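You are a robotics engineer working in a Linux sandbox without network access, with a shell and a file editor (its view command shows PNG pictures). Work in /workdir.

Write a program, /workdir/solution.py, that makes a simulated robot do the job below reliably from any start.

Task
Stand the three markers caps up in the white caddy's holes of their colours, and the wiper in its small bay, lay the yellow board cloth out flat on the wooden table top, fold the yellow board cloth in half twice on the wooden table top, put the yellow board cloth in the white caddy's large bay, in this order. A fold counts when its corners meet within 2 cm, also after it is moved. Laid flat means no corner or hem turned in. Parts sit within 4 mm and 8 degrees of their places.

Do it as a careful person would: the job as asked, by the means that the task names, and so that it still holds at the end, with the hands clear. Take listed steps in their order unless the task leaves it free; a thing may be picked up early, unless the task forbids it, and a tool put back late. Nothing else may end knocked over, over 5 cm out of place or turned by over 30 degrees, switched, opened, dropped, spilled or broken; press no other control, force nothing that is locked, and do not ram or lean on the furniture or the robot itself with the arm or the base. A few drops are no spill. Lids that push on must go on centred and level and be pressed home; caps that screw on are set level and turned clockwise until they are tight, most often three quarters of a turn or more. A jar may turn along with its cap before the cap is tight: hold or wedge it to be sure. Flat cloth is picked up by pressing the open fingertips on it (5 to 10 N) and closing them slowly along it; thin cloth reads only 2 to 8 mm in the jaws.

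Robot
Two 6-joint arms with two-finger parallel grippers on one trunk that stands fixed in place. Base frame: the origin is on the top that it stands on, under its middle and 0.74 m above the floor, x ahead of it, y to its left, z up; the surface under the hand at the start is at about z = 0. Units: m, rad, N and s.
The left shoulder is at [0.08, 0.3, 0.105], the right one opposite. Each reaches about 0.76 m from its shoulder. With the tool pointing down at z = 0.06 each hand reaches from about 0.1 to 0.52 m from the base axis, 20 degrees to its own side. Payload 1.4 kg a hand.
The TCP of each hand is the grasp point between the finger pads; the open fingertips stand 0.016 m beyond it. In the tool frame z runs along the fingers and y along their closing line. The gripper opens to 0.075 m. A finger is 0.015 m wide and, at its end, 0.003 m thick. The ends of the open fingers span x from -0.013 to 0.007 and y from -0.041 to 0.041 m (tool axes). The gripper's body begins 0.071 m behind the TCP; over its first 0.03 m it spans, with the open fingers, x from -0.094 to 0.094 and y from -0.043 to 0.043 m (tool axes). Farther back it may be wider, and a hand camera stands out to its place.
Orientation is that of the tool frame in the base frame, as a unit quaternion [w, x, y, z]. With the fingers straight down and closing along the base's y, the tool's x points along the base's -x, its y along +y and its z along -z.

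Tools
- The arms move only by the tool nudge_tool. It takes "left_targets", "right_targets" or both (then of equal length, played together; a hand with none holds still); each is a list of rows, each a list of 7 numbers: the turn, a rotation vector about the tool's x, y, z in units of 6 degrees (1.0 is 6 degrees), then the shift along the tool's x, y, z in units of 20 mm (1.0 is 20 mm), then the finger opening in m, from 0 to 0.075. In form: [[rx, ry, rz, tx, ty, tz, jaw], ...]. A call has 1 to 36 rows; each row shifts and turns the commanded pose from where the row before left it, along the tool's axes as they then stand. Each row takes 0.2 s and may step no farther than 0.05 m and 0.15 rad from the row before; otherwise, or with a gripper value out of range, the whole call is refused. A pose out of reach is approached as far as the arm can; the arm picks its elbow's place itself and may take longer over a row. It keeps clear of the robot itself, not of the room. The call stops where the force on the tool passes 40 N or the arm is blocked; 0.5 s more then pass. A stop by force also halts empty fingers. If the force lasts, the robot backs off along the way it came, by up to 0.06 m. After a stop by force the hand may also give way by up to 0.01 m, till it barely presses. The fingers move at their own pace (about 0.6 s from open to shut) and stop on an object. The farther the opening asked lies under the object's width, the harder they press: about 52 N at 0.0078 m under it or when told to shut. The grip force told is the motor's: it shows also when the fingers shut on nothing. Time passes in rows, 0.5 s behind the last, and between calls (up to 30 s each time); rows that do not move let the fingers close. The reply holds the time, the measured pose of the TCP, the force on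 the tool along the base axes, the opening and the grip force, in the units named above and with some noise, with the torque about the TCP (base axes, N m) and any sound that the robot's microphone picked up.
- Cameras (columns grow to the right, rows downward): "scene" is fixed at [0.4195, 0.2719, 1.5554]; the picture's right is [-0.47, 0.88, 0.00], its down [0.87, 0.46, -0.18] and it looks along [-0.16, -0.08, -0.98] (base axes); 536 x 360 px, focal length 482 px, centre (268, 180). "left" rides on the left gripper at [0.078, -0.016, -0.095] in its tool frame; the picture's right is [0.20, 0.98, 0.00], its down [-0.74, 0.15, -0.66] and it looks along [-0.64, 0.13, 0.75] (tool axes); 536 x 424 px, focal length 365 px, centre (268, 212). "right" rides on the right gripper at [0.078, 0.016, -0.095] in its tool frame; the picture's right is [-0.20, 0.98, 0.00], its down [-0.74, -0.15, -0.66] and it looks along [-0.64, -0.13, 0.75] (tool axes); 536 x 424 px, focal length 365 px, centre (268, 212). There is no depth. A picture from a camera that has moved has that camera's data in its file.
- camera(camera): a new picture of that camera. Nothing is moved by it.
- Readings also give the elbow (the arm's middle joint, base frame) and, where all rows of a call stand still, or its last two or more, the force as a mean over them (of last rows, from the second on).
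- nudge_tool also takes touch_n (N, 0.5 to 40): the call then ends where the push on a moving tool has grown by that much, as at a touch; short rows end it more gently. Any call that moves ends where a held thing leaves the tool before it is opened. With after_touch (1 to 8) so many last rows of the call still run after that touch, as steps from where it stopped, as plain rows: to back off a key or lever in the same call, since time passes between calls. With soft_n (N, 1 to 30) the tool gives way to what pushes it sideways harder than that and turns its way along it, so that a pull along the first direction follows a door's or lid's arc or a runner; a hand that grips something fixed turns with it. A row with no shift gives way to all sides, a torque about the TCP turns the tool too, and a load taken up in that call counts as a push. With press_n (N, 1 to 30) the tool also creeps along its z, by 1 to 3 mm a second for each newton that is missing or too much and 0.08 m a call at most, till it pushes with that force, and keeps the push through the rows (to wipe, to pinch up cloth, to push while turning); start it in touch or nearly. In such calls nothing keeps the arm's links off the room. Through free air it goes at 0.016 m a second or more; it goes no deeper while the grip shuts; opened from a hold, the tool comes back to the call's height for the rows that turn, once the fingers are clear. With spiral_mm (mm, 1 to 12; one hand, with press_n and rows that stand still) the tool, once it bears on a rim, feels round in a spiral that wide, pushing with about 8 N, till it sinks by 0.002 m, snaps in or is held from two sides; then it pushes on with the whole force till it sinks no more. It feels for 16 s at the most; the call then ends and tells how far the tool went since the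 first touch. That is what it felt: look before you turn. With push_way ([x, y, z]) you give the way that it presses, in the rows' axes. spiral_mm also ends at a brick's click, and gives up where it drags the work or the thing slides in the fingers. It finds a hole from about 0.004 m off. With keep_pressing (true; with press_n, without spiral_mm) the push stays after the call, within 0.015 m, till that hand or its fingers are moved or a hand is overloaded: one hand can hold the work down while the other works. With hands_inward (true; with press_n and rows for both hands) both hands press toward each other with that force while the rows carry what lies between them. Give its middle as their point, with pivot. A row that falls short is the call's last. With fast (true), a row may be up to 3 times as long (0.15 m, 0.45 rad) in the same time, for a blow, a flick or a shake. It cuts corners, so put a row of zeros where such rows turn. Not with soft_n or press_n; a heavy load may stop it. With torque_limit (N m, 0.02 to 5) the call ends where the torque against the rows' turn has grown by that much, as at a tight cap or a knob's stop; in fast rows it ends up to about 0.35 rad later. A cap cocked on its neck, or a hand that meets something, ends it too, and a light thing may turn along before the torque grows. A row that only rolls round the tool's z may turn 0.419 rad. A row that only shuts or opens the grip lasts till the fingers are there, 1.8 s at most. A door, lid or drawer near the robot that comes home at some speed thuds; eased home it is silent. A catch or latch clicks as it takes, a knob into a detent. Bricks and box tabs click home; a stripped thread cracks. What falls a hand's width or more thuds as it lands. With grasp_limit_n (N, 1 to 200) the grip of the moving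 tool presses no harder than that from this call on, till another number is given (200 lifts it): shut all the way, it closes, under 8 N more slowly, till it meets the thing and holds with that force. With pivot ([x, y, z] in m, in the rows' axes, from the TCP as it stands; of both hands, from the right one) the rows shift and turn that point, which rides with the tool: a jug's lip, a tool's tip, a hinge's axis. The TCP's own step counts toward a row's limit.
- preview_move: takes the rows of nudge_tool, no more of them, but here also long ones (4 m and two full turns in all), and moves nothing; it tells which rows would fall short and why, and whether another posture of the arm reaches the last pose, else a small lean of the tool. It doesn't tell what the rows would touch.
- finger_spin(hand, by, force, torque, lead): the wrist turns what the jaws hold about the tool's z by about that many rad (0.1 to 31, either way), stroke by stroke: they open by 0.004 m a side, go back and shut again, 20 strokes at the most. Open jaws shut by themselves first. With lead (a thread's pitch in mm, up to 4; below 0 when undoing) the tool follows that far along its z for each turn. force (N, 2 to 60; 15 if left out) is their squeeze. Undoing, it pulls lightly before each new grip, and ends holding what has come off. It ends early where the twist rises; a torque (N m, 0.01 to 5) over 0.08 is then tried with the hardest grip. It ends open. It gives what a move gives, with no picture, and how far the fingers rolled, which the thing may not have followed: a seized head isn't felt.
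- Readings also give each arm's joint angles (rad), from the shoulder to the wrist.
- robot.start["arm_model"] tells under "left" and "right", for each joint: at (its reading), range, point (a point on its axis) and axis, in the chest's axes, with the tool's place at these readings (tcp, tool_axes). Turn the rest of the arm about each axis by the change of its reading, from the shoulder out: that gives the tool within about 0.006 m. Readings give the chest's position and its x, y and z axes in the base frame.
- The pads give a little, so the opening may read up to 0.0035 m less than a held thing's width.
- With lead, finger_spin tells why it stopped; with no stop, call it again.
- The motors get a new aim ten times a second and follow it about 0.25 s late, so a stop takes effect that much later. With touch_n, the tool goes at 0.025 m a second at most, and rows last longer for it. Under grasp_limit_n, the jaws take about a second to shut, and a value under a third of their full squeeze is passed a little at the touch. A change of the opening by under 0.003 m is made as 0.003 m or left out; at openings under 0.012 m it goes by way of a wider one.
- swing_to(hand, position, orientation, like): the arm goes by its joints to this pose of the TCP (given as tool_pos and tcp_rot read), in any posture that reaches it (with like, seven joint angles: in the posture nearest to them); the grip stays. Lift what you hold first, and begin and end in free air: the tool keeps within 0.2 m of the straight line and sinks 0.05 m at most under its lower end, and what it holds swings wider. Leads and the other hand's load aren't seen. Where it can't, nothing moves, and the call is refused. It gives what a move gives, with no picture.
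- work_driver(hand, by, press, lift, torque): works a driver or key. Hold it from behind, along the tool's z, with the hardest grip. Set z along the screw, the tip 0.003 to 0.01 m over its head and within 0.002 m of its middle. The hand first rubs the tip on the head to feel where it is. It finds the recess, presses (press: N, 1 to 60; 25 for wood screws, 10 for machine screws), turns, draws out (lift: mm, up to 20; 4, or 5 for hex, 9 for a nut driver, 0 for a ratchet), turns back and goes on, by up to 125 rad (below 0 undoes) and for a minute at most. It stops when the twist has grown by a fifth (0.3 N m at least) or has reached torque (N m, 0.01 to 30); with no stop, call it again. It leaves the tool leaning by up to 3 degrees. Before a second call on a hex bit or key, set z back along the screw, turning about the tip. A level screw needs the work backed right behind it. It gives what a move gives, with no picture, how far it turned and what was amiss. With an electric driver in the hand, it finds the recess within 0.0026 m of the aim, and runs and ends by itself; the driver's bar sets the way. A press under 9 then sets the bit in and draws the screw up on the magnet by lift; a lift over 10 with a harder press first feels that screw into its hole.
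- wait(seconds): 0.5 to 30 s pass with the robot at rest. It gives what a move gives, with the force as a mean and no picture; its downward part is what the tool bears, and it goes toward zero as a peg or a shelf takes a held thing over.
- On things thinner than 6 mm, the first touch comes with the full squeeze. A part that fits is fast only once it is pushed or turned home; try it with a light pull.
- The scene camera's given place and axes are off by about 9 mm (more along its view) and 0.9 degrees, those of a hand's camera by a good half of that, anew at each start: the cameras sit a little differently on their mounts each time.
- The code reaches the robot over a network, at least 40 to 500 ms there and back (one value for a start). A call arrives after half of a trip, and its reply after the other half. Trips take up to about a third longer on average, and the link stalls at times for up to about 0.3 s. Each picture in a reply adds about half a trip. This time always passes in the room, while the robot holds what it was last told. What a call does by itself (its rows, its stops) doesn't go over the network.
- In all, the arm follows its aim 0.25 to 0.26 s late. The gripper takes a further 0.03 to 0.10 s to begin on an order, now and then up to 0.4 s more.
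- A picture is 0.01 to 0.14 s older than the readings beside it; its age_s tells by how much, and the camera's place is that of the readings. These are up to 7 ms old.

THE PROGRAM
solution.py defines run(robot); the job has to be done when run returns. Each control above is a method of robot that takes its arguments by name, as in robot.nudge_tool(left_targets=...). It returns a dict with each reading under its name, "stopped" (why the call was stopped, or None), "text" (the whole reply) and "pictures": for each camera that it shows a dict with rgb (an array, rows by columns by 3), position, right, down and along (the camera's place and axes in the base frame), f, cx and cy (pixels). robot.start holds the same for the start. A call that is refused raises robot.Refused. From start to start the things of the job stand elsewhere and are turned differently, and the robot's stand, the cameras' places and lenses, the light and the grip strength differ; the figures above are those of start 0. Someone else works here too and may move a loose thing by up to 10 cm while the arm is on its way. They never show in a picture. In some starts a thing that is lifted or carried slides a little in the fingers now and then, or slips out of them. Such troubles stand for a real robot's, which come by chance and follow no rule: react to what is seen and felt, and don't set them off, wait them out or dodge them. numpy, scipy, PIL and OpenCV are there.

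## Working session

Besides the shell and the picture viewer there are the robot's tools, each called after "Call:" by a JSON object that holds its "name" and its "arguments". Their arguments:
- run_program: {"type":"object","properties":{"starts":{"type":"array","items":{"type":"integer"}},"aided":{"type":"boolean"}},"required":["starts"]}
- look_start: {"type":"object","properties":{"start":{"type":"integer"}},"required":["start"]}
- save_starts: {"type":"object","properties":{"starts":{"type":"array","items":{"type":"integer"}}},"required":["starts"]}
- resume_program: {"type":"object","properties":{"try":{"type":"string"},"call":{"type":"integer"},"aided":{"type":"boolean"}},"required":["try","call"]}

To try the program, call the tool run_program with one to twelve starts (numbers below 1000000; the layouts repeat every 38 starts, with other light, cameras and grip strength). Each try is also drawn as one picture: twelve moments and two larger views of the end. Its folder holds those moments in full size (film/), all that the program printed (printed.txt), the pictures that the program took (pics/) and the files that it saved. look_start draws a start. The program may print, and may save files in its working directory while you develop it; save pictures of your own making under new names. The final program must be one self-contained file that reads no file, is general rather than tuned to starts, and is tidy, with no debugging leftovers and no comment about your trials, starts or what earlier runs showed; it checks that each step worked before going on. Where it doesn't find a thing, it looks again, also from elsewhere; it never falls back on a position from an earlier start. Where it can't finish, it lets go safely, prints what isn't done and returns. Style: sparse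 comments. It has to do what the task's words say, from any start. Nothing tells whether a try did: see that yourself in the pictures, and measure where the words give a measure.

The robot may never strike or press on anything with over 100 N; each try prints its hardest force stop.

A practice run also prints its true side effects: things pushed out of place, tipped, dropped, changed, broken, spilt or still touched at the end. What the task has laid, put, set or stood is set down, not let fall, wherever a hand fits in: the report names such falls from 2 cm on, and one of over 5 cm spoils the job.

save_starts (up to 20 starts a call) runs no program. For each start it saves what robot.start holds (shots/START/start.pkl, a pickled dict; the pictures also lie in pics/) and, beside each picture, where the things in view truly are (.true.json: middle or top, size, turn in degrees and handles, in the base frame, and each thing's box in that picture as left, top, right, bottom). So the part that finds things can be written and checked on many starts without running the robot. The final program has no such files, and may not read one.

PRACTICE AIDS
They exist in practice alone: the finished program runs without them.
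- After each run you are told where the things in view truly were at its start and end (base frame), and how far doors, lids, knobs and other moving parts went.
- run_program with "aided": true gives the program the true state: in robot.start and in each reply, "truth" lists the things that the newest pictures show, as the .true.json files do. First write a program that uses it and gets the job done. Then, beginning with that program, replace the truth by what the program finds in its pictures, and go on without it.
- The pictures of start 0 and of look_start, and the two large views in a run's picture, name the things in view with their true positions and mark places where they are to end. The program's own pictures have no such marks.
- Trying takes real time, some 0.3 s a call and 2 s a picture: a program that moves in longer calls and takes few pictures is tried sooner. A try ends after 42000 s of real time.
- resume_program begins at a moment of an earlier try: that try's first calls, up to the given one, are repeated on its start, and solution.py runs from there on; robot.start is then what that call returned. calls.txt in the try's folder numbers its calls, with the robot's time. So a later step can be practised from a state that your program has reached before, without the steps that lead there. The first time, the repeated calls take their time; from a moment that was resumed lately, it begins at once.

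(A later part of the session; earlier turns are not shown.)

```bash
cd /workdir && cat dev/src/i_hands.py
```

```text
FINGER_END = np.array([0.003, 0, TIP])
UPRIGHT = STILL = np.zeros(3)
WRIST_TURN = rad(102)
SHOVEL_DEPTH = 0.024
BACKED = frame([0, 0, -0.03], np.eye(3))


def tips_of(arm):
    return apply(arm.pose, FINGER_END)


def tilt_of(arm):
    """The turn that takes an upright hand to this one the shortest way."""
    fingers = arm.pose[:3, 2]
    return unit(np.cross(-UP, fingers)) * np.arccos(np.clip(-fingers[2], -1, 1))


def yaw_of(arm):
    return bearing(-rot(-tilt_of(arm)) @ arm.pose[:3, 0])


def toward(way, angle):
    """The tilt that swings the fingertips this way."""
    return np.cross(way, UP) * angle


def with_tips_at(point, axes):
    return frame(point - axes @ FINGER_END, axes)


def blade(point, way, jaw):
    """The pose that has the lower fingertip at the point, lying nearly flat and pointing this way."""
    axes = rot(toward(way, rad(68))) @ pointing(UP, bearing(way) + np.pi / 2)[:3, :3]
    return with_tips_at(point + axes[:, 1] * np.sign(axes[2, 1]) * jaw / 2, axes)


def downward(poses):
    """The way down in the axes of hands that are posed alike."""
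    return unit(sum(-pose[2, :3] for pose in poses)).tolist()


def holds_cloth(arm):
    return arm.jaw == 0 and arm.width > 0.00015 and arm.squeeze > 4


def hanging_tip(view, line):
    """Where the lowest point of the hanging cloth is seen, as far off as this upright line, and how wide the cloth looks
    just above it; or None. Cloth seen at a glancing angle is as pale as wood, so only what is above the horizon counts."""
    camera = view.camera
    way, rays = at_height(line - camera.position, 0), camera.rays(np.dstack(np.indices(view.clear.shape)[::-1]))
    points = camera.position + rays * (way @ way / np.maximum(rays @ way, 1e-6))[..., None]
    aside = (points - line) @ np.cross(UP, unit(way))
    zone = (view.clear > 0.5) & (np.abs(aside) < 0.13) & (points[..., 2] > camera.position[2] - 0.004)
    labels, count = ndimage.label(zone & (view.likeness("yellowish") > 0.5))
    cloth = (labels > 0) & (np.bincount(labels[view.likeness("yellow") > 0.5], minlength=count + 1)[labels] >= 30)
    if not cloth.any():
        return None
    points, aside = points[cloth], aside[cloth]
    lowest = points[:, 2].argmin()
    band = (np.abs(points[:, 2] - points[lowest, 2] - 0.018) < 0.002) & (np.abs(aside - aside[lowest]) < 0.04)
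    return points[lowest], np.ptp(aside[band]) if band.any() else 0.0


def edge_on(sights):
    """The yaw along which a flap looks narrowest, from ways that it was seen along and its widths."""
    yaws = rad(np.arange(0, 180, 5))
    shapes = np.abs(np.sin(yaws[:, None] - [bearing(way) for _, way, _ in sights])) + 0.15
    return yaws[np.argmax(shapes @ [width for *_, width in sights] / np.linalg.norm(shapes, axis=1))]


class Grasp:
    """Where to take the cloth: across a point of its outline, closing along the way inward. One fingertip comes down
    on the table, a gap before the outline, the other one so deep on the cloth. With no yaw given it may close askew."""

    def __init__(self, point, inward, depth=0.016, gap=0.009, tilt=rad(2.8), yaw=None, lean=0.0):
        self.point, self.inward, self.yaw, self.lean = point, inward, yaw, lean
        self.depth, self.gap, self.tilt = depth, gap, tilt

    @property
    def jaw(self):
        return self.depth + self.gap

    def poses(self, arm):
        out, is_free = unit(self.point - arm.base), self.yaw is None
        wanted = bearing(out) if is_free else self.yaw
        options = (product((0, 15, -15, 30, -30, 45, -45), (0, 5, -5, 10, -10, 15, 20, 25, -15, -20), (0, 180)) if is_free
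                   else product((0, 10, -10, 20, -20), range(0, 25, 4), [0]))
        for turn, lean, flip in rad(sorted(options, key=lambda option: np.abs(option) @ [1.5, 1.2, 0.1])):
            inward = rot(turn * UP) @ self.inward
            yaw = wanted + wrap(bearing(inward) + np.pi / 2 - wanted, np.pi) + flip
            axes = rot(toward(inward, self.tilt)) @ pointing(UP, yaw, self.lean + lean)[:3, :3]
            yield with_tips_at(self.point - inward * self.gap + axes[:, 1] * np.sign(axes[:, 1] @ inward) * self.jaw / 2, axes)


def first_in_reach(arm, poses, margin):
    """The first of these grasps that the hand can hover over, press down in and lift."""
    for pose in poses:
        joints = arm.solve(pose @ BACKED, margin=margin)
        if joints is not None and all(arm.solve(shifted(pose, z * UP), joints, margin) is not None for z in (-0.003, 0.014)):
            return pose
    raise Setback(f"the {arm.side} hand cannot reach the cloth")


class Hands:
    """Looks at, pinches and carries cloth."""

    def __init__(self, bench):
        self.bench, self.body = bench, bench.body
        self.left, self.right = bench.left, bench.right

    def postures(self, arm, rows):
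        """Joint readings for rows of fingertip position, yaw and tilt, leaning outward by as little more as it takes."""
        route, lean = [arm.joints], 0.0
        for row in rows:
            out, axes = unit(at_height(row, 0) - arm.base), rot(row[4:]) @ pointing(UP, row[3])[:3, :3]
            for lean in np.arange(max(lean - rad(7.5), 0), rad(116), rad(2.5)):
                joints = arm.solve(with_tips_at(row[:3], rot(toward(out, lean)) @ axes), route[-1], 0.06)
                if joints is not None and joints @ ELBOW > 0.42:
                    break
            else:
                raise Setback(f"the {arm.side} hand cannot reach {np.round(row[:3], 2)}")
            route.append(joints)
        return route

    def carry(self, routes, speed=0.15):
        """Moves the fingertips in straight lines through each arm's list of (point, yaw, tilt)."""
        stops = {arm: np.array([np.hstack(stop) for stop in [(tips_of(arm), yaw_of(arm), tilt_of(arm))] + route])
                 for arm, route in routes.items()}
        counts = np.max([np.linalg.norm(np.diff(rows[:, :3], axis=0), axis=1) for rows in stops.values()], 0) // 0.03 + 1
        joints = {}
        for arm, rows in stops.items():
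            out = np.array([bearing(row[:3] - arm.base) for row in rows])
            rows[:, 3] = out + wrap(rows[:, 3] - out)
            rows[1:, 3] = np.clip(rows[:, 3], out - WRIST_TURN, out + WRIST_TURN)[1:]
            joints[arm] = self.postures(arm, np.concatenate([np.linspace(a, b, int(count) + 1)[1:]
                                                             for a, b, count in zip(rows, rows[1:], counts)]))
        holding, done = [arm for arm in routes if holds_cloth(arm)], 0
        for _ in range(3):
            stopped = self.body.follow({arm: route[min(done + 1, len(route) - 1):] for arm, route in joints.items()}, speed)
            if not all(map(holds_cloth, holding)):
                raise Setback("the cloth slipped out")
            if not stopped:
                return
            done = int(np.argmin(sum(np.linalg.norm(np.subtract(route, arm.joints), axis=1) for arm, route in joints.items())))
        raise Setback(stopped)

    def shift(self, arms, step):
        self.carry({arm: [(tips_of(arm) + step, yaw_of(arm), tilt_of(arm))] for arm in arms})

    def let_go(self, arms, jaw=0.04, aside=STILL):
        """Opens the jaws and lifts the hands. Moving aside meanwhile gives a hem room to spring flat."""
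        self.body.grip({arm: 0.013 if aside.any() else jaw for arm in arms})
        for arm in arms:
            arm.jaw = jaw
        if aside.any():
            self.shift(arms, aside)
        self.shift(arms, 0.05 * UP + aside)

    def touch(self, places, z):
        """Lays the shut fingertips on each arm's point. They come in an arc, going the given way, to push over what stands up."""
        for arm in places:
            arm.jaw = 0.004
        for arc in ([(0.03, 0.04)], [(0.024, 0.026), (0.012, 0.012), (0, 0), (0, -0.001)]):
            self.carry({arm: [(at_height(point - way * back, z + height), yaw_of(arm), tilt_of(arm)) for back, height in arc]
                        for arm, (point, way) in places.items()}, 0.1)

    def pat(self, places, z):
        self.touch(places, z - 0.004)
        self.shift(places, 0.035 * UP)

    def stroke(self, routes):
        """Slides the fingertips through each arm's steps, pressing lightly, and lifts them."""
        counts = np.max([np.linalg.norm(route, axis=1) for route in routes.values()], 0) // 0.011 + 1
        paths = {arm: np.cumsum([STILL] * 3 + [step / count for step, count in zip(route, counts) for _ in range(int(count))], 0)
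                 for arm, route in routes.items()}
        self.body.play({arm: [shifted(arm.read_pose, step) for step in path] for arm, path in paths.items()},
                       press_n=2, push_way=downward(arm.pose for arm in routes))
        self.lift(routes)

    def pin(self, arm, point):
        """Holds the cloth down under the open fingertips."""
        arm.jaw = 0.05
        self.body.travel({arm: arm.within_reach(pointing(point + 0.06 * UP, bearing(point - arm.base)), margin=0.1)})
        self.carry({arm: [(at_height(point, 0.003), yaw_of(arm), tilt_of(arm))]}, 0.08)
        self.body.grip({arm: arm.jaw}, 4, press_n=2, push_way=downward([arm.pose]))

    def lift(self, arms):
        self.body.play({arm: [shifted(arm.read_pose, height * UP) for height in (0.015, 0.03, 0.05)] for arm in arms})

    def sight(self, arm, corner, way, out, z):
        """Where a corner that points this way and outward truly is, as far as the hand's camera shows it."""
        outline = Outline([self.look(arm)], z)
        hem, tip = outline.edge(corner - 0.024 * out, -way, 0.045), outline.tip(way + out)
        if hem is not None:
            corner = corner + way * ((hem - corner) @ way)
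        if tip is not None and distance(tip.tip, corner) < 0.025:
            corner = corner + out * ((tip.tip - corner) @ out + 0.002)
        return corner

    def scoop(self, grasps, tries=4):
        """Takes the cloth; a hand that has closed on nothing tries again, a little deeper."""
        missed = grasps
        for _ in range(tries):
            poses = self.hover(missed)
            self.pinch(missed, poses)
            missed = {arm: grasp for arm, grasp in grasps.items() if not holds_cloth(arm)}
            if not missed:
                return
            for grasp in missed.values():
                grasp.depth += 0.002
        raise Setback("the fingers closed on nothing")

    def pluck(self, arm, point):
        """Pinches up the top layer of the cloth at this point."""
        for turn, half in ((90, 0.018), (90, 0.022), (110, 0.022), (70, 0.026)):
            grasp = Grasp(point, heading(bearing(point - arm.base) + rad(turn)), half, half, 0.0)
            pose, arm.jaw = first_in_reach(arm, grasp.poses(arm), 0.04), grasp.jaw
            self.body.travel({arm: pose @ BACKED})
            self.pinch({arm: grasp}, {arm: pose})
            if holds_cloth(arm):
                return
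        raise Setback("the fingers closed on nothing")

    def hover(self, grasps):
        """Brings the open hands over their grasps and looks where the outline is. Returns the poses to press in."""
        for arm, grasp in grasps.items():
            arm.jaw = grasp.jaw
        self.body.travel({arm: first_in_reach(arm, grasp.poses(arm), 0.04) @ BACKED for arm, grasp in grasps.items()})
        poses = {}
        for arm, grasp in grasps.items():
            grasp.point = Outline([self.look(arm)]).edge(grasp.point, grasp.inward)
            if grasp.point is None:
                raise Setback("the cloth has moved")
            axes = arm.pose[:3, :3]
            poses[arm] = first_in_reach(arm, sorted(grasp.poses(arm), key=lambda pose: distance(pose[:3, :3], axes)), 0.0)
        return poses

    def pinch(self, grasps, poses):
        """Presses the open fingertips down, closes them and lifts them a little."""
        body = self.body
        body.glide({arm: [shifted(pose, 0.01 * UP), shifted(pose, -0.003 * UP)] for arm, pose in poses.items()}, 0.07)
        press = dict(press_n=6, push_way=downward(poses.values()))
        body.grip({arm: arm.jaw for arm in poses}, 2, **press)
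        for arm, grasp in grasps.items():
            grasp.point = at_height(tips_of(arm), 0) + grasp.inward * ((grasp.point - tips_of(arm)) @ grasp.inward)
        for rows in (1, 2, 2, 2):
            if not body.grip({arm: 0.0 for arm in poses}, rows, **press):
                break
        # Pressing leaves the aim far under the table top; a call of its own brings it back.
        lift = ((0.012, 0), (0.024, 0.002), (0.034, 0.007))
        body.play({arm: [shifted(arm.read_pose, height * UP + slack * grasp.inward) for height, slack in lift] for arm, grasp in grasps.items()})

    def shovel(self, arm, quad, plies, inset, onward, pinning=None):
        """Takes folded cloth by its left side without dragging a layer: one finger slides in under the near fold, at the
        corner, and swings round along that side. Then a pinning hand leaves, and this one turns upright, going so far
        onward. Returns its grasp."""
        body, across, inward, arm.jaw = self.body, quad.inward[0], quad.inward[3], 0.024 + 0.006 * plies
        body.travel({arm: arm.within_reach(pointing(quad.on_side(3, -0.03) + 0.05 * UP, bearing(inward) + np.pi / 2))})
        outline = Outline([self.look(arm)], 0.002 + 0.001 * plies)
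        side, fold = outline.edge(quad.on_side(3, -0.03), inward), outline.edge(quad.on_side(0, 0.025), across)
        if side is None or fold is None:
            raise Setback("the cloth has moved")
        corner = fold + inward * ((side - fold) @ inward)
        held = side + quad.along[3] * (inset - (side - quad.corners[3]) @ quad.along[3])
        for way in (rot(slant * UP) @ inward for slant in rad([45, 38, 31, 24])):
            start, under = (blade(corner + 0.0075 * np.cross(way, UP) + way * reach, way, arm.jaw) for reach in (-0.013, 0.035))
            if all(arm.solve(pose, margin=0.05) is not None for pose in (start, shifted(start, 0.03 * UP), under)):
                break
        for slant in rad([0, 4, 8, 12, 16]):
            end = blade(held + SHOVEL_DEPTH * inward, rot(slant * UP) @ inward, arm.jaw)
            if arm.solve(end) is not None:
                break
        try:
            body.go(arm, shifted(start, 0.03 * UP))
            body.go(arm, shifted(start, 0.002 * UP), speed=0.05)
            press = dict(press_n=2, push_way=downward([start]))
            body.grip({arm: arm.jaw}, 2, **press)
            body.go(arm, under, end, speed=0.026, **press)
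            body.play({arm: [shifted(arm.read_pose, -0.0012 * k * UP) for k in range(1, 5)]}, [0.75, 0.5, 0.25, 0])
            body.grip({arm: 0.0})
            if not holds_cloth(arm) or arm.width < 0.001 + 0.0004 * plies:
                body.grip({arm: 0.02})
                body.go(arm, shifted(arm.pose, -0.045 * inward), speed=0.08)
                raise Setback("the finger did not get under the cloth")
            return Grasp(held + quad.along[3] * ((tips_of(arm) - held) @ quad.along[3]), inward, (tips_of(arm) - held) @ inward)
        finally:
            if pinning:
                self.lift([pinning])
                self.shift([pinning], 0.09 * inward + 0.03 * UP)
            self.carry({arm: [(at_height(tips_of(arm) + share * onward * inward, z), yaw_of(arm), tilt)
                              for share, z, tilt in ((0.2, 0.035, 0.7 * tilt_of(arm)), (1, 0.042, UPRIGHT))]}, 0.13)

    def catch(self, arm, top):
        """Takes the lowest corner of the cloth that hangs from this point, with the jaws along its faces."""
        tip, out, sights, jammed = top - 0.35 * UP, bearing(top - arm.base), {}, np.inf
        arm.jaw = JAW_OPEN
        for count, turn in enumerate(rad([-25, 10, 45, 10] * 4)):
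            self.body.travel({arm: arm.within_reach(pointing(tip - 0.125 * heading(out + turn) + 0.025 * UP, out + turn, rad(75)))})
            view = self.look(arm)
            eye, seen, miss = view.camera.position, hanging_tip(view, tip), np.inf
            if seen is None or seen[0][2] < eye[2]:
                tip = tip + 0.07 * UP if seen is None else seen[0] - 0.04 * UP
            else:
                sights[turn] = (eye, unit(seen[0] - eye), seen[1])
                tip, miss = crossing([sight[:2] for sight in sights.values()]) if len(sights) > 1 else (seen[0], np.inf)
            tip = np.clip(tip, top - [0.08, 0.08, 0.42], top + [0.08, 0.08, -0.2])
            if len(sights) == 3 and miss < 0.006 + 0.0006 * count:
                jammed, sights = self.close_on(arm, tip, edge_on(sights.values()), jammed), {}
                if holds_cloth(arm):
                    return
        raise Setback("the hanging corner was not caught")

    def close_on(self, arm, tip, best, jammed):
        """Shuts the jaws on the hanging tip, along a yaw near the best one, which it returns. The hand comes from below,
        so that it pushes nothing aside, and lets go unless it holds the tip flat."""
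        options = product(bearing(tip - arm.base) + rad(np.arange(-55, 61, 5)), rad([116, 110, 104, 98, 90]))
        for yaw, lean in sorted(options, key=lambda way: abs(wrap(way[0] - best, np.pi)) - 2 * way[1] + (abs(way[0] - jammed) < 0.6)):
            axes = pointing(UP, yaw, lean)[:3, :3]
            grasp = frame(tip - axes @ [0.003, 0, 0], axes)
            back = shifted(grasp, -0.1 * heading(yaw) - 0.015 * UP)
            postures = (arm.solve(pose, margin=0.06) for pose in (grasp, back))
            if apply(back, HAND_POINTS)[:, 2].min() > 0.065 and all(
                    joints is not None and self.body.gap(self.left.joints, joints) > ARM_GAP for joints in postures):
                self.body.travel({arm: back})
                self.body.go(arm, grasp, speed=0.08)
                self.body.play({arm: [arm.read_pose] * 4}, [0.75, 0.5, 0.25, 0])
                if not holds_cloth(arm) or arm.width > 0.0045:
                    self.body.grip({arm: JAW_OPEN})
                    self.body.go(arm, back)
                return yaw
        raise Setback("the hanging corner is out of reach")

    def look(self, arm=None):
        view = self.bench.look(arm)
        for other in (self.left, self.right):
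            if other is not arm:
                view.hide(other.skeleton(other.joints), 0.055)
        return view

    def viewpoint(self, arm, point):
        """Joint readings that have the point in the upper half of the picture, clear of the fingers."""
        out, near = bearing(point - arm.base), 0.215 - distance(point[:2], arm.base[:2])
        yaw = out - np.sign(arm.base[1]) * rad(75) * (near > 0)
        for lean in rad(np.arange(0, 60, 3)):
            pose = pointing(0.125 * UP, yaw, lean)
            eye = pose @ arm.mount
            ray = eye[:3, :3] @ [0, -0.28, 1]
            pose = shifted(pose, at_height(point - eye[:3, 3] + ray * eye[2, 3] / ray[2], 0) + max(near, 0) * heading(out))
            joints = arm.solve(self.body.over_posts(pose), margin=0.04)
            if joints is not None:
                return joints
        raise Setback(f"the {arm.side} hand cannot look at {np.round(point, 2)}")

    def peer(self, arm, point, inward):
        """A slanting view of the point, from outside and close by, right between the open fingers."""
        ray, out, wanted = unit(FINGER_END - arm.mount[:3, 3]), unit(at_height(point, 0) - arm.base), unit(inward - 1.7 * UP)
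        options = [(rot(toward(out, lean)) @ pointing(UP, bearing(inward) + turn, pitch)[:3, :3], lean)
                   for turn, lean, pitch in rad(list(product(range(-72, 73, 8), range(0, 49, 8), range(-24, 25, 6))))]
        for axes, _ in sorted(options, key=lambda option: distance(option[0] @ ray, wanted) + 0.15 * option[1])[:250]:
            way, lowest = axes @ ray, ((HAND_POINTS - FINGER_END) @ axes[2]).min()
            joints = arm.solve(with_tips_at(point + way * (0.043 - point[2] - lowest) / way[2], axes), margin=0.06)
            if joints is not None:
                arm.jaw = JAW_OPEN
                self.body.travel({arm: joints})
                return self.look(arm)
        raise Setback(f"the {arm.side} hand cannot look at {np.round(point, 2)}")

    def look_at(self, points):
        """A view of each arm's point."""
        postures = {arm: self.viewpoint(arm, point) for arm, point in points.items()}
        if len(points) > 1 and self.body.gap(postures[self.left], postures[self.right]) < ARM_GAP:
            return [view for arm in points for view in self.look_at({arm: points[arm]})]
        for arm in points:
            arm.jaw = JAW_OPEN
        self.body.travel(postures)
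        return [self.look(arm) for arm in points]

    def look_around(self, points, divide=0.08):
        """Views of all the points, each by the arm on its side of the divide."""
        queues = {self.left: [p for p in points if p[1] > divide], self.right: [p for p in points if p[1] <= divide]}
        views = []
        while any(queues.values()):
            views += self.look_at({arm: queue.pop(0) for arm, queue in queues.items() if queue})
        return views

    def measure(self, points, z=0.002, divide=0.08):
        """The cloth's whole outline. The looks begin at these points."""
        views, visited = self.look_around(points, divide), list(points)
        if not views or Outline(views).share < 0.07:
            self.look()
            self.bench.views = self.bench.views[:1]
            visited.append(self.bench.search("cloth", cloth_middle, ["yellow"]))
            views += self.look_around(visited[-1:], divide)
        for _ in range(5):
            outline = Outline(views, z)
            blind = outline.points[outline.ranges > 0.4]
            novelty = np.linalg.norm(blind[:, None] - visited, axis=2).min(1)
            if len(blind) < 12 or novelty.max() < 0.05:
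                break
            visited.append(blind[np.argsort(novelty)[len(blind) * 3 // 4]])
            views += self.look_around(visited[-1:], divide)
        outline = Outline(views, z)
        if outline.share < 0.07:
            raise Setback("the cloth has moved")
        return outline

    def find_tip(self, arm, way, near):
        """The corner of the cloth that reaches farthest this way."""
        views = []
        for _ in range(5):
            views += self.look_at({arm: near})
            outline = Outline(views)
            corner = outline.tip(way)
            if corner is not None and distance(corner.tip, near) < 0.05:
                return corner
            near = outline.points[np.argmax(outline.points @ way)] if outline.found else near - 0.08 * way
        raise Setback("no corner was found")
```

```bash
cd /workdir && cat dev/dbg.py dev/dbgc.py dev/hooks.py dev/var_stow.py dev/exp_s9.py
```

```text
import pickle, traceback, time
np.set_printoptions(linewidth=200, suppress=True, precision=4)
LOG = open('log.txt', 'w'); COUNT = dict(call=0, pic=0)
def log(*a): print(*a, file=LOG, flush=True)
_call = Body.call
def call(self, tool, **k):
    r = _call(self, tool, **k); COUNT['call'] += 1
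    if tool == 'camera':
        COUNT['pic'] += 1; self.truth = r.get('truth'); log(COUNT['call'], 'camera', k['camera'])
    else:
        arms = [a for a in (self.left, self.right) if a.side + '_targets' in k]
        log(COUNT['call'], 't%.1f' % r['clock'], *[f"{a.side[0]}{len(k[a.side+'_targets'])} {(a.position*1000).round(1)} w{a.width*1000:.1f} g{r[a.side+'_grasp_force']:.0f} f{r[a.side+'_wrist_force'][2]:.0f} roll{np.degrees(a.pose[2,1]):.1f}" for a in arms], {n: v for n, v in k.items() if 'targets' not in n} or '', (r['stopped'] or '')[:70], '|'.join(l for l in r['text'].splitlines() if 'sound' in l or 'short' in l))
    return r
Body.call = call
_look = Bench.look
VIEWS = []; KEEP = set()
class Packed:
    def __init__(s, rgb): s.data = cv2.imencode('.jpg', rgb, [cv2.IMWRITE_JPEG_QUALITY, 96, cv2.IMWRITE_JPEG_SAMPLING_FACTOR, cv2.IMWRITE_JPEG_SAMPLING_FACTOR_444])[1].tobytes()
    def __reduce__(s): return eval, ("__import__('cv2').imdecode(__import__('numpy').frombuffer(d, 'uint8'), 1)", dict(d=s.data))
def look(self, arm=None):
    v = _look(self, arm); v.n = COUNT['call']; v.fits = []
    VIEWS.append(dict(n=v.n, picture=dict(v.picture, rgb=Packed(v.picture['rgb'])), side=arm and arm.side, reply={k: x for k, x in self.body.reply.items() if k != 'pictures'}, camera=v.camera.pose, mount=arm and arm.mount, offsets=arm and arm.offsets, truth=self.body.truth, fits=v.fits, cast=self.casts['scene' if arm is None else arm.side]))
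    return v
Bench.look = look
QUIET = []
def quiet(f):
    def g(view, *a, **k):
        QUIET.append(1); r = f(view, *a, **k); QUIET.pop()
        if not QUIET: note(view, r)
        return r
    return g
def note(v, f):
    v.fits.append((f.model.__name__, f.camera.pose, f.pose, f.share))
    log('   fit', v.n, f.model.__name__, '%.2f' % f.share, f.count, (f.pose[:3, 3] * 1000).round(1), np.degrees(rotvec(f.pose[:3, :3])).round(1))
fit_caddy, held_marker = quiet(fit_caddy), quiet(held_marker)
_fit = Fit.__init__
def fit_init(self, sights, model, guess, spread, stages, pivot=None):
    _fit(self, sights, model, guess, spread, stages, pivot)
    v, c = sights[0]; self.model, self.camera = model, c
    if model is not ring_edges and hasattr(v, 'fits') and not QUIET:
        note(v, self)
Fit.__init__ = fit_init
_solve = Calibration.solve
def cal_solve(self):
    m = _solve(self); log('   cal', m.round(1), [np.degrees(a.offsets[:6]).round(1).tolist() for a in self.arms], (self.caddy[:3, 3] * 1000).round(1), len(self.tips)); return m
Calibration.solve = cal_solve
_miss = Body.miss
def miss(self, arm, goal):
    m = _miss(self, arm, goal); log('   miss %.1f dz %.1f' % (m * 1000, (arm.position[2] - goal[2, 3]) * 1000)); return m
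Body.miss = miss
def save_state(bench, name='state.pkl'):
    robot, views = bench.body.robot, bench.views
    bench.body.robot = None; bench.views = []
    pickle.dump(dict(call=COUNT['call'], casts=bench.casts, caddy=bench.caddy, colours=bench.hole_colours, posts=bench.body.posts, arms={a.side: vars(a) for a in (bench.left, bench.right)}), open(name, 'wb'))
    bench.body.robot, bench.views = robot, views
def guarded(f):
    def run(robot):
        try: f(robot)
        except Exception: print(traceback.format_exc()[-900:]); log(traceback.format_exc())
        pickle.dump([v for k, v in enumerate(VIEWS) if k < 330 or k > len(VIEWS) - 60 or v['n'] in KEEP], open('views.pkl', 'wb'))
    return run
def restore(robot, run, name='state.pkl'):
    S = pickle.load(open(f'/workdir/runs/{run}/{name}', 'rb')); now = robot.start
    first = pickle.load(open(f'/workdir/runs/{run}/start.pkl', 'rb')); pickle.dump(first, open('start.pkl', 'wb'))
    class Old: start = first
    bench = Bench(Old); bench.body.robot = robot
    for a in (bench.left, bench.right): vars(a).update(S['arms'][a.side]); a.offsets = np.r_[a.offsets, 0, 0, 0][:9]
    bench.casts, bench.caddy, bench.hole_colours, bench.body.posts = S['casts'], S['caddy'], S['colours'], S['posts']
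    bench.body.call('wait', seconds=0.5); COUNT['call'] = S['call']; COUNT['call'] += 1
    return bench
def restore3(robot):
    bench = restore(robot, '011_start3'); c = pickle.load(open('/workdir/dev/cal3.pkl', 'rb'))
    for a, (o, m) in zip((bench.left, bench.right), c): a.offsets, a.mount = np.r_[o, 0, 0, 0], m
    bench.caddy = c[2]; bench.body.posts = [at_height(p, 0.139) for p in apply(c[2], HOLES)]
    bench.casts['right'] = pickle.load(open('/workdir/runs/013_start3/views.pkl', 'rb'))[0]['cast']
    return bench
def T(bench, tag=''):
    t = [t for t in bench.body.truth or [] if 'cloth' in t['name']]
    log('  TRUTH', tag, t and [(np.array(t[0]['own_corners']) * 1000).astype(int).tolist(), t[0]['lies_open'], t[0]['top_z']])

def S(bench, tag=''):
    v = bench.look(); T(bench, tag); return v
def desc(c):
    return None if c is None else ((c.tip * 1000).astype(int)[:2], 'in', int(np.degrees(bearing(c.inward))), c.is_square)
def again(robot, run, name='state.pkl'):
    return restore(robot, run, name)
def variant():
    import fcntl
    with open('/workdir/dev/queue.txt', 'r+') as f:
        fcntl.flock(f, fcntl.LOCK_EX); lines = f.read().splitlines(); f.seek(0); f.truncate(); f.write('\n'.join(lines[1:]))
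    log('VARIANT', lines[0], time.strftime('%H:%M:%S')); return eval('dict(%s)' % lines[0])
def mm(x): return (np.array(x) * 1000).round().astype(int).tolist()
def spy(cls, name, before=None, after=None):
    f = getattr(cls, name)
    def g(self, *a, **k):
        if before: before(self, *a, **k)
        try: r = f(self, *a, **k)
        except Failed as e:
            if not hasattr(e, 'told'): e.told = 1; log('  !!', name, e)
            raise
        if after: after(self, r, *a, **k)
        return r
    setattr(cls, name, g)
def stage(name):
    def before(self, *a, **k):
        log('==', name, 'call', COUNT['call'], time.strftime('%H:%M:%S'))
        save_state(self.bench, 'state%d.pkl' % COUNT['call'])
        pickle.dump((name, getattr(self, 'spot', 0), getattr(self, 'table_edge', 0), [(type(x).__name__, vars(x)) if hasattr(x, '__dict__') else (None, x) for x in a if name != 'lay']), open('stage%d.pkl' % COUNT['call'], 'wb'))
    return before
for _n in ('unfurl', 'spread', 'lay', 'smooth', 'fold_once', 'fold_again', 'flatten', 'stow', 'slide', 'set_down'): spy(Cloth, _n, stage(_n))
spy(Cloth, 'find_spot', None, lambda s, r: log('  spot', mm(s.spot), s.table_edge))
spy(Cloth, 'fold_over')
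spy(Hands, 'sight', None, lambda s, r, arm, c, *a: (log('  SIGHT', arm.side[0], COUNT['call'], 'tips', mm(tips_of(arm)), 'corner', mm(r), 'moved', mm(r - c)), T(s.bench, 'sight')))
def told_quad(s, q, *a): log('  quad %.2f' % q.share, mm(q.corners[:, :2]), mm(q.lengths), 'dents', mm(q.dents), 'blunts', mm(q.blunts), np.degrees(q.skews).astype(int))
_quad = Outline.quad; spy(Outline, 'quad', None, told_quad)
spy(Hands, 'measure', None, lambda s, o, *a: (T(s.bench, 'measured'), log('  share %.2f' % o.share)))
spy(Hands, 'find_tip', None, lambda s, c, *a: (T(s.bench, 'tip'), log('  tip', desc(c))))
spy(Outline, 'edge', None, lambda s, p, near, *a: log('  sight', mm(near), p is not None and mm(p - near)))
_hanging_tip = hanging_tip
def hanging_tip(view, line):
    r = _hanging_tip(view, line); log('  hanging', mm(line), r and (mm(r[0]), mm(r[1]))); return r
spy(Hands, 'close_on', lambda s, arm, tip, best, jam: (T(s.bench, 'hang'), log('  close_on', mm(tip), int(np.degrees(best)))), lambda s, r, arm, *a: log('  closed_on', int(np.degrees(r)), 'lean', int(np.degrees(np.linalg.norm(tilt_of(arm)))), mm(arm.width)))
spy(Hands, 'hover', None, lambda s, r, *a: T(s.bench, 'hover'))
spy(Hands, 'catch', None, lambda s, r, arm, *a: (s.bench.look(arm), T(s.bench, 'caught')))
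spy(Hands, 'pinch', None, lambda s, r, grasps, *a, **k: ([s.bench.look(arm) for arm in grasps], T(s.bench, 'closed'), log('  pressed', [mm(g.point) for g in grasps.values()])) if PEEK else None)
spy(Hands, 'carry', None, lambda s, r, routes, *a: S(s.bench, 'high') if PEEK and max(tips_of(arm)[2] for arm in routes) > 0.25 else None); spy(Cloth, 'fold_again')
PEEK = True
for _n in ('pick_marker', 'move_marker', 'press_home', 'insert_marker', 'pick_wiper', 'seat_wiper', 'put_back'): spy(Parts, _n, stage(_n))
for _n in ('marker_stands', 'wiper_sits'): spy(Parts, _n, None, lambda s, r, *a: log('  check', r))
spy(Bench, 'survey'); spy(Bench, 'search'); spy(Cloth, 'put_away', stage('put_away'))
BENCH = []
_init = Bench.__init__
def bench_init(self, robot):
    _init(self, robot); BENCH[:] = [self]
    if robot.start['clock'] < 0.01: pickle.dump(robot.start, open('start.pkl', 'wb'))
Bench.__init__ = bench_init
def resume(robot, run, call):
    bench = restore(robot, run, 'state%d.pkl' % call); name, spot, edge, a = pickle.load(open(f'/workdir/runs/{run}/stage{call}.pkl', 'rb'))
    cloth = Cloth(bench); cloth.spot, cloth.table_edge = spot, edge
    def thaw(kind, x):
        if kind is None: return x
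        o = object.__new__(globals()[kind]); vars(o).update(x); return o
    return cloth, [thaw(*x) for x in a]
from itertools import combinations
PRESSED = {}; KIND = ['job']; LAST = [None]; OUT = []
def say(*a): log(*a); OUT.append(' '.join(map(str, a)))
_grip = Body.grip
def grip(self, jaws, rows=1, **o):
    r = _grip(self, jaws, rows, **o)
    if 'press_n' in o and min(jaws.values()) > 0: PRESSED.update({a: (a.pose, a.width) for a in jaws})
    return r
Body.grip = grip
_pinch = Hands.pinch
def pinch(self, grasps, poses):
    edges = {a: g.point for a, g in grasps.items()}
    _pinch(self, grasps, poses)
    for a, g in grasps.items():
        P, w = PRESSED[a]; y = P[:3, 1] * np.sign(P[:3, 1] @ g.inward); tips = apply(P, FINGER_END)
        log('SCOOP', dict(kind=KIND[0], arm=a.side[0], n=COUNT['call'], depth=mm(g.jaw - g.gap), gap=mm(g.gap), tilt=round(float(np.degrees(g.tilt)), 1),
            io=round(float(g.inward @ unit(g.point - a.base)), 2), lean=int(np.degrees(np.arcsin(abs(P[2, 0])))), true_tilt=round(float(np.degrees(np.arcsin(y[2]))), 1),
            true_gap=round(float((edges[a] - tips) @ g.inward + w / 2) * 1000, 1), z=round(float(tips[2]) * 1000, 1), w=round(a.width * 1000, 1), held=bool(holds_cloth(a))))
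Hands.pinch = pinch
for _n in ('unfurl', 'spread', 'smooth', 'fold_once', 'fold_again', 'flatten', 'stow', 'slide', 'set_down'):
    spy(Cloth, _n, lambda s, *a, _n=_n: (KIND.__setitem__(0, _n), LAST.__setitem__(0, None)), lambda s, r, *a, _n=_n: LAST.__setitem__(0, _n))
def corners(bench):
    t = [t for t in bench.body.truth or [] if 'cloth' in t['name']]
    return np.array(t[0]['own_corners']) if t else None
def peek(hands, arms, tag):
    log('  PEEK', KIND[0], tag, [(a.side[0], hands.bench.look(a).n, mm(tips_of(a))) for a in arms]); T(hands.bench, tag)
spy(Hands, 'shovel', None, lambda s, r, arm, *a: (log('  SHOVEL w%.1f' % (arm.width * 1000)), peek(s, [arm], 'shovelled')))
spy(Hands, 'pluck', lambda s, arm, p: log('  PLUCK', mm(p)), lambda s, r, arm, p: log('  PLUCKED w%.1f' % (arm.width * 1000)))
_corner_spread = corner_spread
def corner_spread(view, point, inward, thickness):
    KEEP.add(view.n); d = _corner_spread(view, point, inward, thickness); C = corners(BENCH[0]); ray = unit(view.camera.position - point); true = -1
    tag = 'fold_once' if thickness < .005 else 'stow' if point[1] > .5 else 'fold_again'
    log('  CLOSEUP', tag, view.arm.side[0], view.n, int(np.degrees(bearing(ray))), int(np.degrees(np.arcsin(ray[2]))), mm(point)); T(BENCH[0], 'closeup')
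    if C is not None:
        C = C[np.argsort(np.linalg.norm(C - point, axis=1))[:2 if tag == 'fold_once' else 4]]; true = max(distance(a, b) for a, b in combinations(C, 2))
    say('  SPREAD', tag, view.arm.side[0], view.n, 'est %.1f true %.1f' % (min(d, .999) * 1000, true * 1000), 'in', int(np.degrees(bearing(inward)))); return d
spy(Cloth, 'room_in_bay', None, lambda s, r, p: r > -.05 and log('  room %.1f' % (r * 1000), np.ndim(p)))
spy(Hands, 'measure', None, lambda s, o, *a: (LAST[0] in ('fold_once', 'fold_again', 'flatten', 'stow', 'slide') and T(s.bench, 'RESULT ' + LAST[0]), KIND.__setitem__(0, 'job')))
spy(Cloth, 'fold_once', lambda s, *a: S(s.bench, 'FLAT'))
_shovel = Hands.shovel
def direct(self, arm, quad, plies, inset, onward):
    body, inward, point, arm.jaw = self.body, quad.inward[3], quad.on_side(3, inset), 0.05
    body.travel({arm: arm.within_reach(pointing(point + 0.05 * UP + 0.013 * inward, bearing(inward) + np.pi / 2))})
    point = Outline([self.look(arm)], 0.006).edge(point, inward)
    if point is None: raise Setback('the cloth has moved')
    start = blade(point - 0.012 * inward, inward, arm.jaw)
    try:
        body.go(arm, shifted(start, 0.025 * UP)); body.go(arm, shifted(start, 0.002 * UP), speed=0.05)
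        press = dict(press_n=2, push_way=downward([start])); body.grip({arm: arm.jaw}, 2, **press)
        body.go(arm, shifted(start, 0.038 * inward), speed=0.026, **press)
        body.play({arm: [shifted(arm.read_pose, -0.0012 * k * UP) for k in range(1, 5)]}, [0.75, 0.5, 0.25, 0]); body.grip({arm: 0.0})
        if not holds_cloth(arm) or arm.width < 0.0025:
            body.grip({arm: 0.02}); body.go(arm, shifted(arm.pose, -0.045 * inward), speed=0.08)
            raise Setback("the finger did not get under the cloth")
    finally:
        self.carry({arm: [(at_height(tips_of(arm) + share * onward * inward, z), yaw_of(arm), tilt) for share, z, tilt in ((0.2, 0.035, 0.7 * tilt_of(arm)), (1, 0.042, UPRIGHT))]}, 0.13)
    log('  SHOVEL w%.1f' % (arm.width * 1000)); peek(self, [arm], 'shovelled')
STOW = ['corner']
def shovel(self, arm, quad, plies, *a):
    how = STOW[0] if plies == 4 else 'corner'; log('  HOW', plies, how, SHOVEL_DEPTH)
    return (direct if how == 'direct' else _shovel)(self, arm, quad, plies, *a)
Hands.shovel = shovel
def _shut(self, r, paths, openings=None, **o):
    if openings is not None and len(paths) == 1 and KIND[0] in ('fold_again', 'stow'):
        arm = next(iter(paths)); v = BENCH[0].look(arm); KEEP.add(v.n); log('  SHUT', KIND[0], v.n, mm(tips_of(arm)), 'w%.1f' % (arm.width * 1000)); T(BENCH[0], 'shut')
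spy(Body, 'play', None, _shut)
PEEK = False; BEGAN = time.time(); CAP = 85 * 60
try: VAR = variant()
except Exception: VAR = dict(stow='corner', depth=24)
STOW[0] = VAR['stow']; SHOVEL_DEPTH = VAR['depth'] / 1000
_advance = Cloth.advance
def advance(self):
    age = time.time() - BEGAN
    if age > CAP - 360 and LAST[0] not in ('smooth', 'fold_once', 'fold_again', 'flatten', 'stow', 'slide') or age > CAP + 360: raise Failed('time')
    if not _advance(self): return False
    C = corners(self.bench); say('DONE', COUNT['call'], int(age / 60), C is not None and mm(max(distance(a, b) for a, b in combinations(C, 2)))); print(OUT[-1])
    if age > CAP - 1200: return True
    self.setbacks = 3; self.looks = [self.bay()]
    return _advance(self)
Cloth.advance = advance
run = guarded(run)
```

View /workdir/view/a.png

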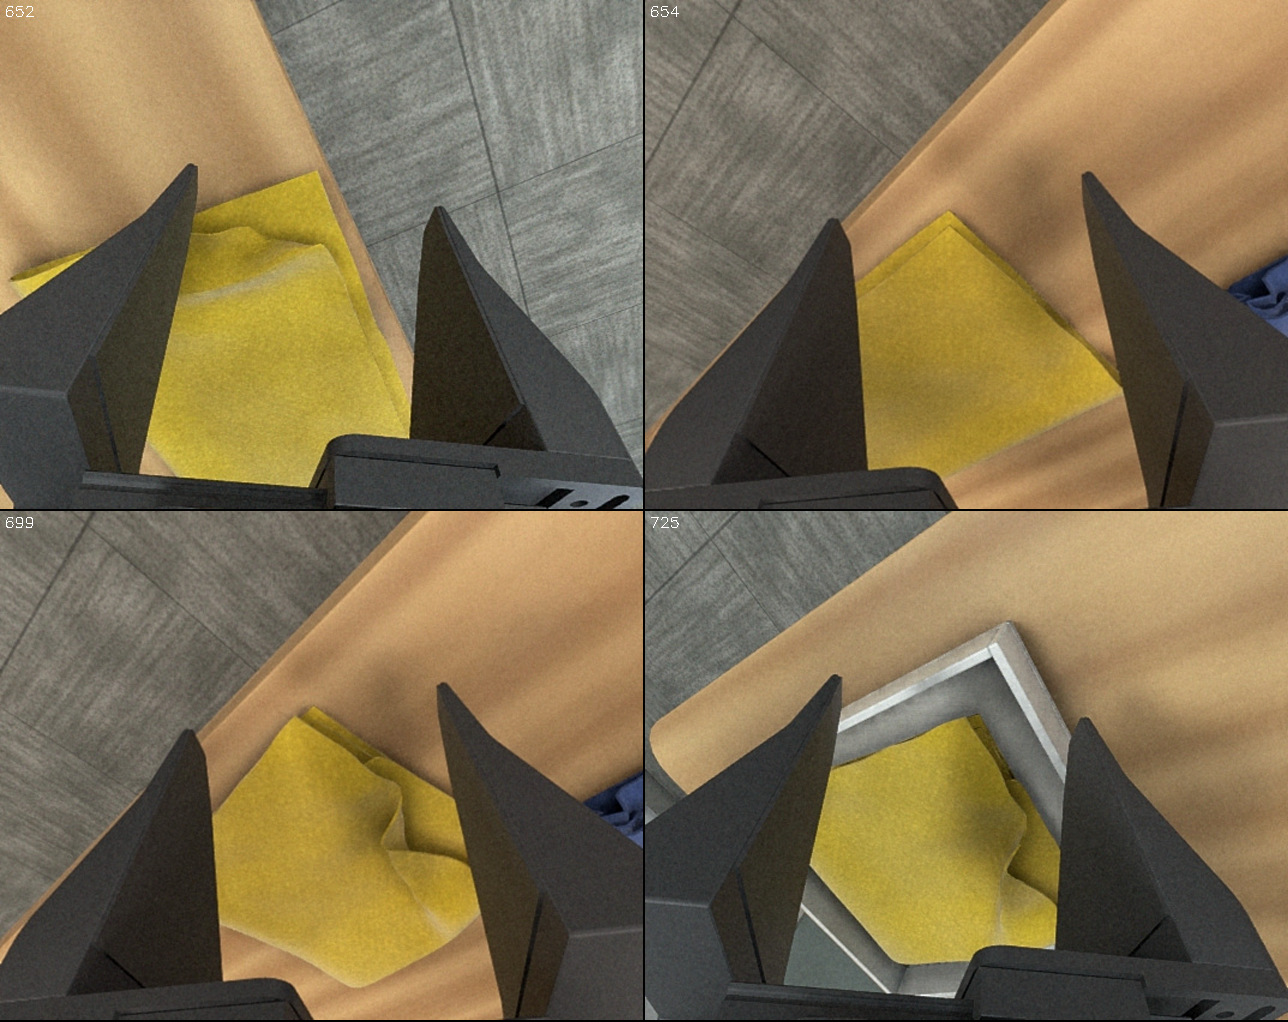

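```bash
cd /workdir && cat dev/show.py; cat dev/pics.py; grep -h "SPREAD fold_once" runs/08[0-7]*/log.txt | wc -l; ls -t dev/*.py | head -20; nproc; free -g | head -2
```

```text
# usage: show.py run scale n1 n2 ...   (call numbers of pictures; overlays the last fit of each model)
import sys,pickle; sys.path.insert(0,'dev'); import lib; from lib import *; from ov import tile
def load(run): return {v['n']:v for v in pickle.load(open(f'runs/{run}/views.pkl','rb'))}
def mkview(run,v,arms={}):
    if v['side'] is None: return View(v['picture'],None,v['cast'])
    A=Arm(v['side'],pickle.load(open(f'runs/{run}/start.pkl','rb'))); A.read(v['reply']); A.offsets=np.r_[v['offsets'],0,0,0][:9]; A.mount=v['mount']
    return View(v['picture'],A,v['cast'])
def draw(v,scale,fits=None):
    rgb=v['picture']['rgb']; g=min(2.0,200/np.percentile(rgb,98))
    im=cv2.resize(np.clip(rgb*g,0,255).astype(np.uint8),None,fx=scale,fy=scale,interpolation=cv2.INTER_CUBIC if scale>1 else cv2.INTER_AREA)
    for name,cp,pose,share in {f[0]:f for f in (v['fits'] if fits is None else fits)}.values():
        cam=Camera(cp,v['picture'])
        for p in cam.project(apply(pose,getattr(lib,name)(apply(inverse(pose),cam.position))[0])):
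            cv2.circle(im,tuple(np.round((p+0.5)*scale-0.5).astype(int).tolist()),1,(255,0,255),-1)
    cv2.putText(im,str(v['n']),(4,16),0,0.5,(255,255,255),1); return im
if __name__=='__main__':
    V=load(sys.argv[1]); tile([draw(V[int(n)],float(sys.argv[2])) for n in sys.argv[3:]],width=1620)
def top(run, ns, box=(0.05,0.55,-0.1,0.55), scale=2, z=0.002):
    V=load(run); vs=[mkview(run,V[n]) for n in ns]; o=Outline(vs,z); tot=0; W=1e-9
    for v in vs:
        e=v.camera.position; w=(TABLE.draw(v,v.clear,z)>0.99)/((TABLE.x-e[0])**2+(TABLE.y-e[1])**2+e[2]**2)**4
        tot=tot+w[...,None]*TABLE.draw(v,v.picture['rgb'],z); W=W+w
    im=cv2.resize(np.clip(tot/W[...,None]*1.2,0,255).astype(np.uint8),None,fx=scale,fy=scale)
    for p,s in zip(TABLE.to_cells(o.points),o.seen): cv2.circle(im,tuple(np.round((p+.5)*scale-.5).astype(int).tolist()),0,(0,255,0) if s else (255,0,0),-1)
    a,b=(TABLE.to_cells([[box[0],box[2]],[box[1],box[3]]])*scale).astype(int)
    return np.ascontiguousarray(im[a[1]:b[1],a[0]:b[0]].transpose(1,0,2)[::-1,::-1]),o
import sys; sys.path.insert(0,'dev'); from show import *
ims=[]
for a in sys.argv[2:]:
    r,ns=a.split(':'); import glob; run=sorted(glob.glob(f'runs/{r}*'))[0][5:]; Vs=load(run)
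    for n in map(int,ns.split(',')): ims.append(draw(Vs[n],float(sys.argv[1])))
tile(ims,width=1620)
182
dev/lib.py
dev/e3.py
dev/t85.py
dev/exp_p.py
dev/e2.py
dev/t84.py
dev/t83.py
dev/t82.py
dev/e1.py
dev/t81.py
dev/t80.py
dev/t79.py
dev/t70.py
dev/t50.py
dev/exp_s9.py
dev/exp_r1.py
dev/var_stow.py
dev/hooks.py
dev/dbgc.py
dev/t78.py
2
               total        used        free      shared  buff/cache   available
Mem:               3           0           2           0           0           3
```

```bash
cd /workdir && cat dev/src/c_vision.py | head -140
```

```text
WOOD = np.array([0.17, 0.0, -0.31])
COLOURS = ("red", "green", "blue")
FINGERTIP = np.array([0.0055, 0.0016, 0.0165])
FINGER_FACES = (
    [(0.006, 0, 0.017), (0.006, 0.0035, 0.017), (0.006, 0.0075, -0.01), (0.005, 0.026, -0.047), (0.008, 0.027, -0.085),
     (0.008, 0, -0.085)],
    [(0.006, 0, 0.017), (-0.006, 0, 0.015), (-0.0215, 0, -0.002), (-0.043, 0, -0.038), (-0.045, 0, -0.07),
     (0.008, 0, -0.085)])


def sample(image, pixels, outside=0.0):
    flat = np.ascontiguousarray(pixels, np.float32).reshape(-1, pixels.shape[-2], 2)
    values = cv2.remap(image, flat, None, cv2.INTER_LINEAR, borderValue=(outside,) * 4)
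    return values.reshape(pixels.shape[:-1] + image.shape[2:])


def finger_points(points, width, sign):
    return (np.array(points, float) + [0, width / 2, 0]) * [1, sign, 1]


class View:
    """A picture, the pose that it was taken from, and its colours relative to white."""

    def __init__(self, picture, arm=None, cast=None):
        self.picture, self.arm = picture, arm
        self.grey = cv2.GaussianBlur(picture["rgb"].astype(np.float32), (0, 0), 0.6)
        self.log = np.log(self.grey + 4) - np.float32(0 if cast is None else cast)
        self.clear = np.ones(self.grey.shape[:2], np.float32)
        self.measured = given_pose(picture) if arm is None else None
        if arm is not None:
            self.joints, self.width = arm.joints, arm.width
            self.read_pose = given_pose(picture) @ inverse(arm.given_mount)
            self.mask_fingers()

    def mask_fingers(self):
        fingers = np.zeros(self.clear.shape, np.uint8)
        for sign in (-1, 1):
            for face in FINGER_FACES:
                outline = self.tool_camera.project(finger_points(face, self.width, sign))
                cv2.fillPoly(fingers, [np.round(outline).astype(np.int32)], 1)
        fingers[int(self.tool_camera.project([0.022, 0.0, -0.071])[1]):] = 1
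        self.clear = np.float32(1 - cv2.dilate(fingers, np.ones((7, 7), np.uint8)))

    def hide(self, points, radius):
        """Marks as out of sight what lies behind balls around these points."""
        camera = self.camera
        for point in points:
            depth = (point - camera.position) @ camera.pose[:3, 2]
            if depth > radius + 0.005:
                cv2.circle(self.clear, np.round(camera.project(point)).astype(int).tolist(), int(radius * camera.f / depth), 0, -1)

    def without(self, colour):
        """This view with all that has the colour marked as out of sight."""
        view = copy(self)
        view.clear = self.clear * (cv2.dilate(self.likeness(colour), np.ones((9, 9), np.uint8)) < 0.5)
        return view

    @property
    def tool_camera(self):
        return Camera(self.arm.mount, self.picture)

    @property
    def camera(self):
        if self.measured is not None:
            return Camera(self.measured, self.picture)
        return Camera(self.arm.correction(self.joints) @ self.read_pose @ self.arm.mount, self.picture)

    def likeness(self, colour):
        """From 0 to 1 for each pixel; 0.5 is the colour's border."""
        a, b = self.log[..., 0] - self.log[..., 1], self.log[..., 2] - self.log[..., 1]
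        margin = {
            "red": lambda: np.minimum(a + 0.7 * b, a - b) - 0.3,
            "green": lambda: -a - np.maximum(b, 0) * 1.5 - 0.22,
            "blue": lambda: b - np.maximum(a, 0) - 0.25,
            "orange": lambda: np.minimum(a - 0.37, -b - 0.25),
            "yellow": lambda: -b - 1.2 * np.maximum(np.abs(a - 0.14) - 0.08, 0) - 0.55,
            "yellowish": lambda: np.minimum(2 * a - b - 0.4, -b - 0.2),
            "wood": lambda: 0.17 - np.hypot(a - WOOD[0], b - WOOD[2]),
            "white": lambda: 0.16 - np.hypot(a, b),
        }[colour]()
        return np.float32(np.clip(0.5 + 2.5 * margin, 0, 1))

    def blobs(self, colour, z, smallest, largest):
        """Outlines, on the plane at height z, of the patches of a colour with an area in this range."""
        mask = np.uint8(self.likeness(colour) * self.clear > 0.5)
        mask = cv2.morphologyEx(mask, cv2.MORPH_CLOSE, np.ones((3, 3), np.uint8))
        camera, found = self.camera, []
        for contour in cv2.findContours(mask, cv2.RETR_EXTERNAL, cv2.CHAIN_APPROX_NONE)[0]:
            if len(contour) >= 6:
                blob = Blob(contour[:, 0], camera, z)
                blob.cut = bool(sample(self.clear, blob.pixels[:, None] + [[2, 0], [-2, 0], [0, 2], [0, -2]]).min() < 0.5)
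                if smallest < blob.area < largest:
                    found.append(blob)
        return found


def find_fingertip(brightness, expected):
    """The pixel of the dark finger's tip near the expected one, or None."""
    x, y = np.round(expected).astype(int)
    if y < 50 or not 50 < x < brightness.shape[1] - 50:
        return None
    window = cv2.resize(brightness[y - 50:y + 70, x - 50:x + 50], None, fx=4, fy=4)
    dark, light = np.percentile(window, 3), np.median(window[:60])
    labels = ndimage.label(window < 0.6 * dark + 0.4 * light)[0]
    if light < 1.6 * dark or not labels[-1].any():
        return None
    rows, columns = np.nonzero(labels == np.bincount(labels[-1])[1:].argmax() + 1)
    top = columns[rows < rows.min() + 12]
    if rows.min() < 8 or np.ptp(top) > 56 or np.ptp(columns[rows < rows.min() + 60]) > 110:
        return None
    return np.array([(top.mean() + 0.5) / 4 + x - 50.5, rows.min() / 4 + y - 50.5])


class Blob:
    def __init__(self, pixels, camera, z):
        self.pixels, self.cut = pixels, False
        self.outline = camera.on_plane(pixels, z)
        moments = cv2.moments(np.float32(self.outline[:, :2] * 1000))
        total = max(moments["m00"], 1e-6)
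        self.area = total * 1e-6
        self.centre = np.array([moments["m10"] / total / 1000, moments["m01"] / total / 1000, z])
        self.axis = 0.5 * np.arctan2(2 * moments["mu11"], moments["mu20"] - moments["mu02"])


class Plan:
    """A grid on the table, for top views."""

    def __init__(self, x_range, y_range, step):
        self.step, self.origin = step, np.array([x_range[0], y_range[0]])
        self.x, self.y = np.meshgrid(np.arange(*x_range, step), np.arange(*y_range, step))

    def draw(self, view, image, z=0.0, outside=0.0):
        return sample(image, view.camera.project(np.stack([self.x, self.y, np.full_like(self.x, z)], -1)), outside)

    def to_table(self, cells):
        return np.asarray(cells, float) * self.step + self.origin

    def to_cells(self, points):
```

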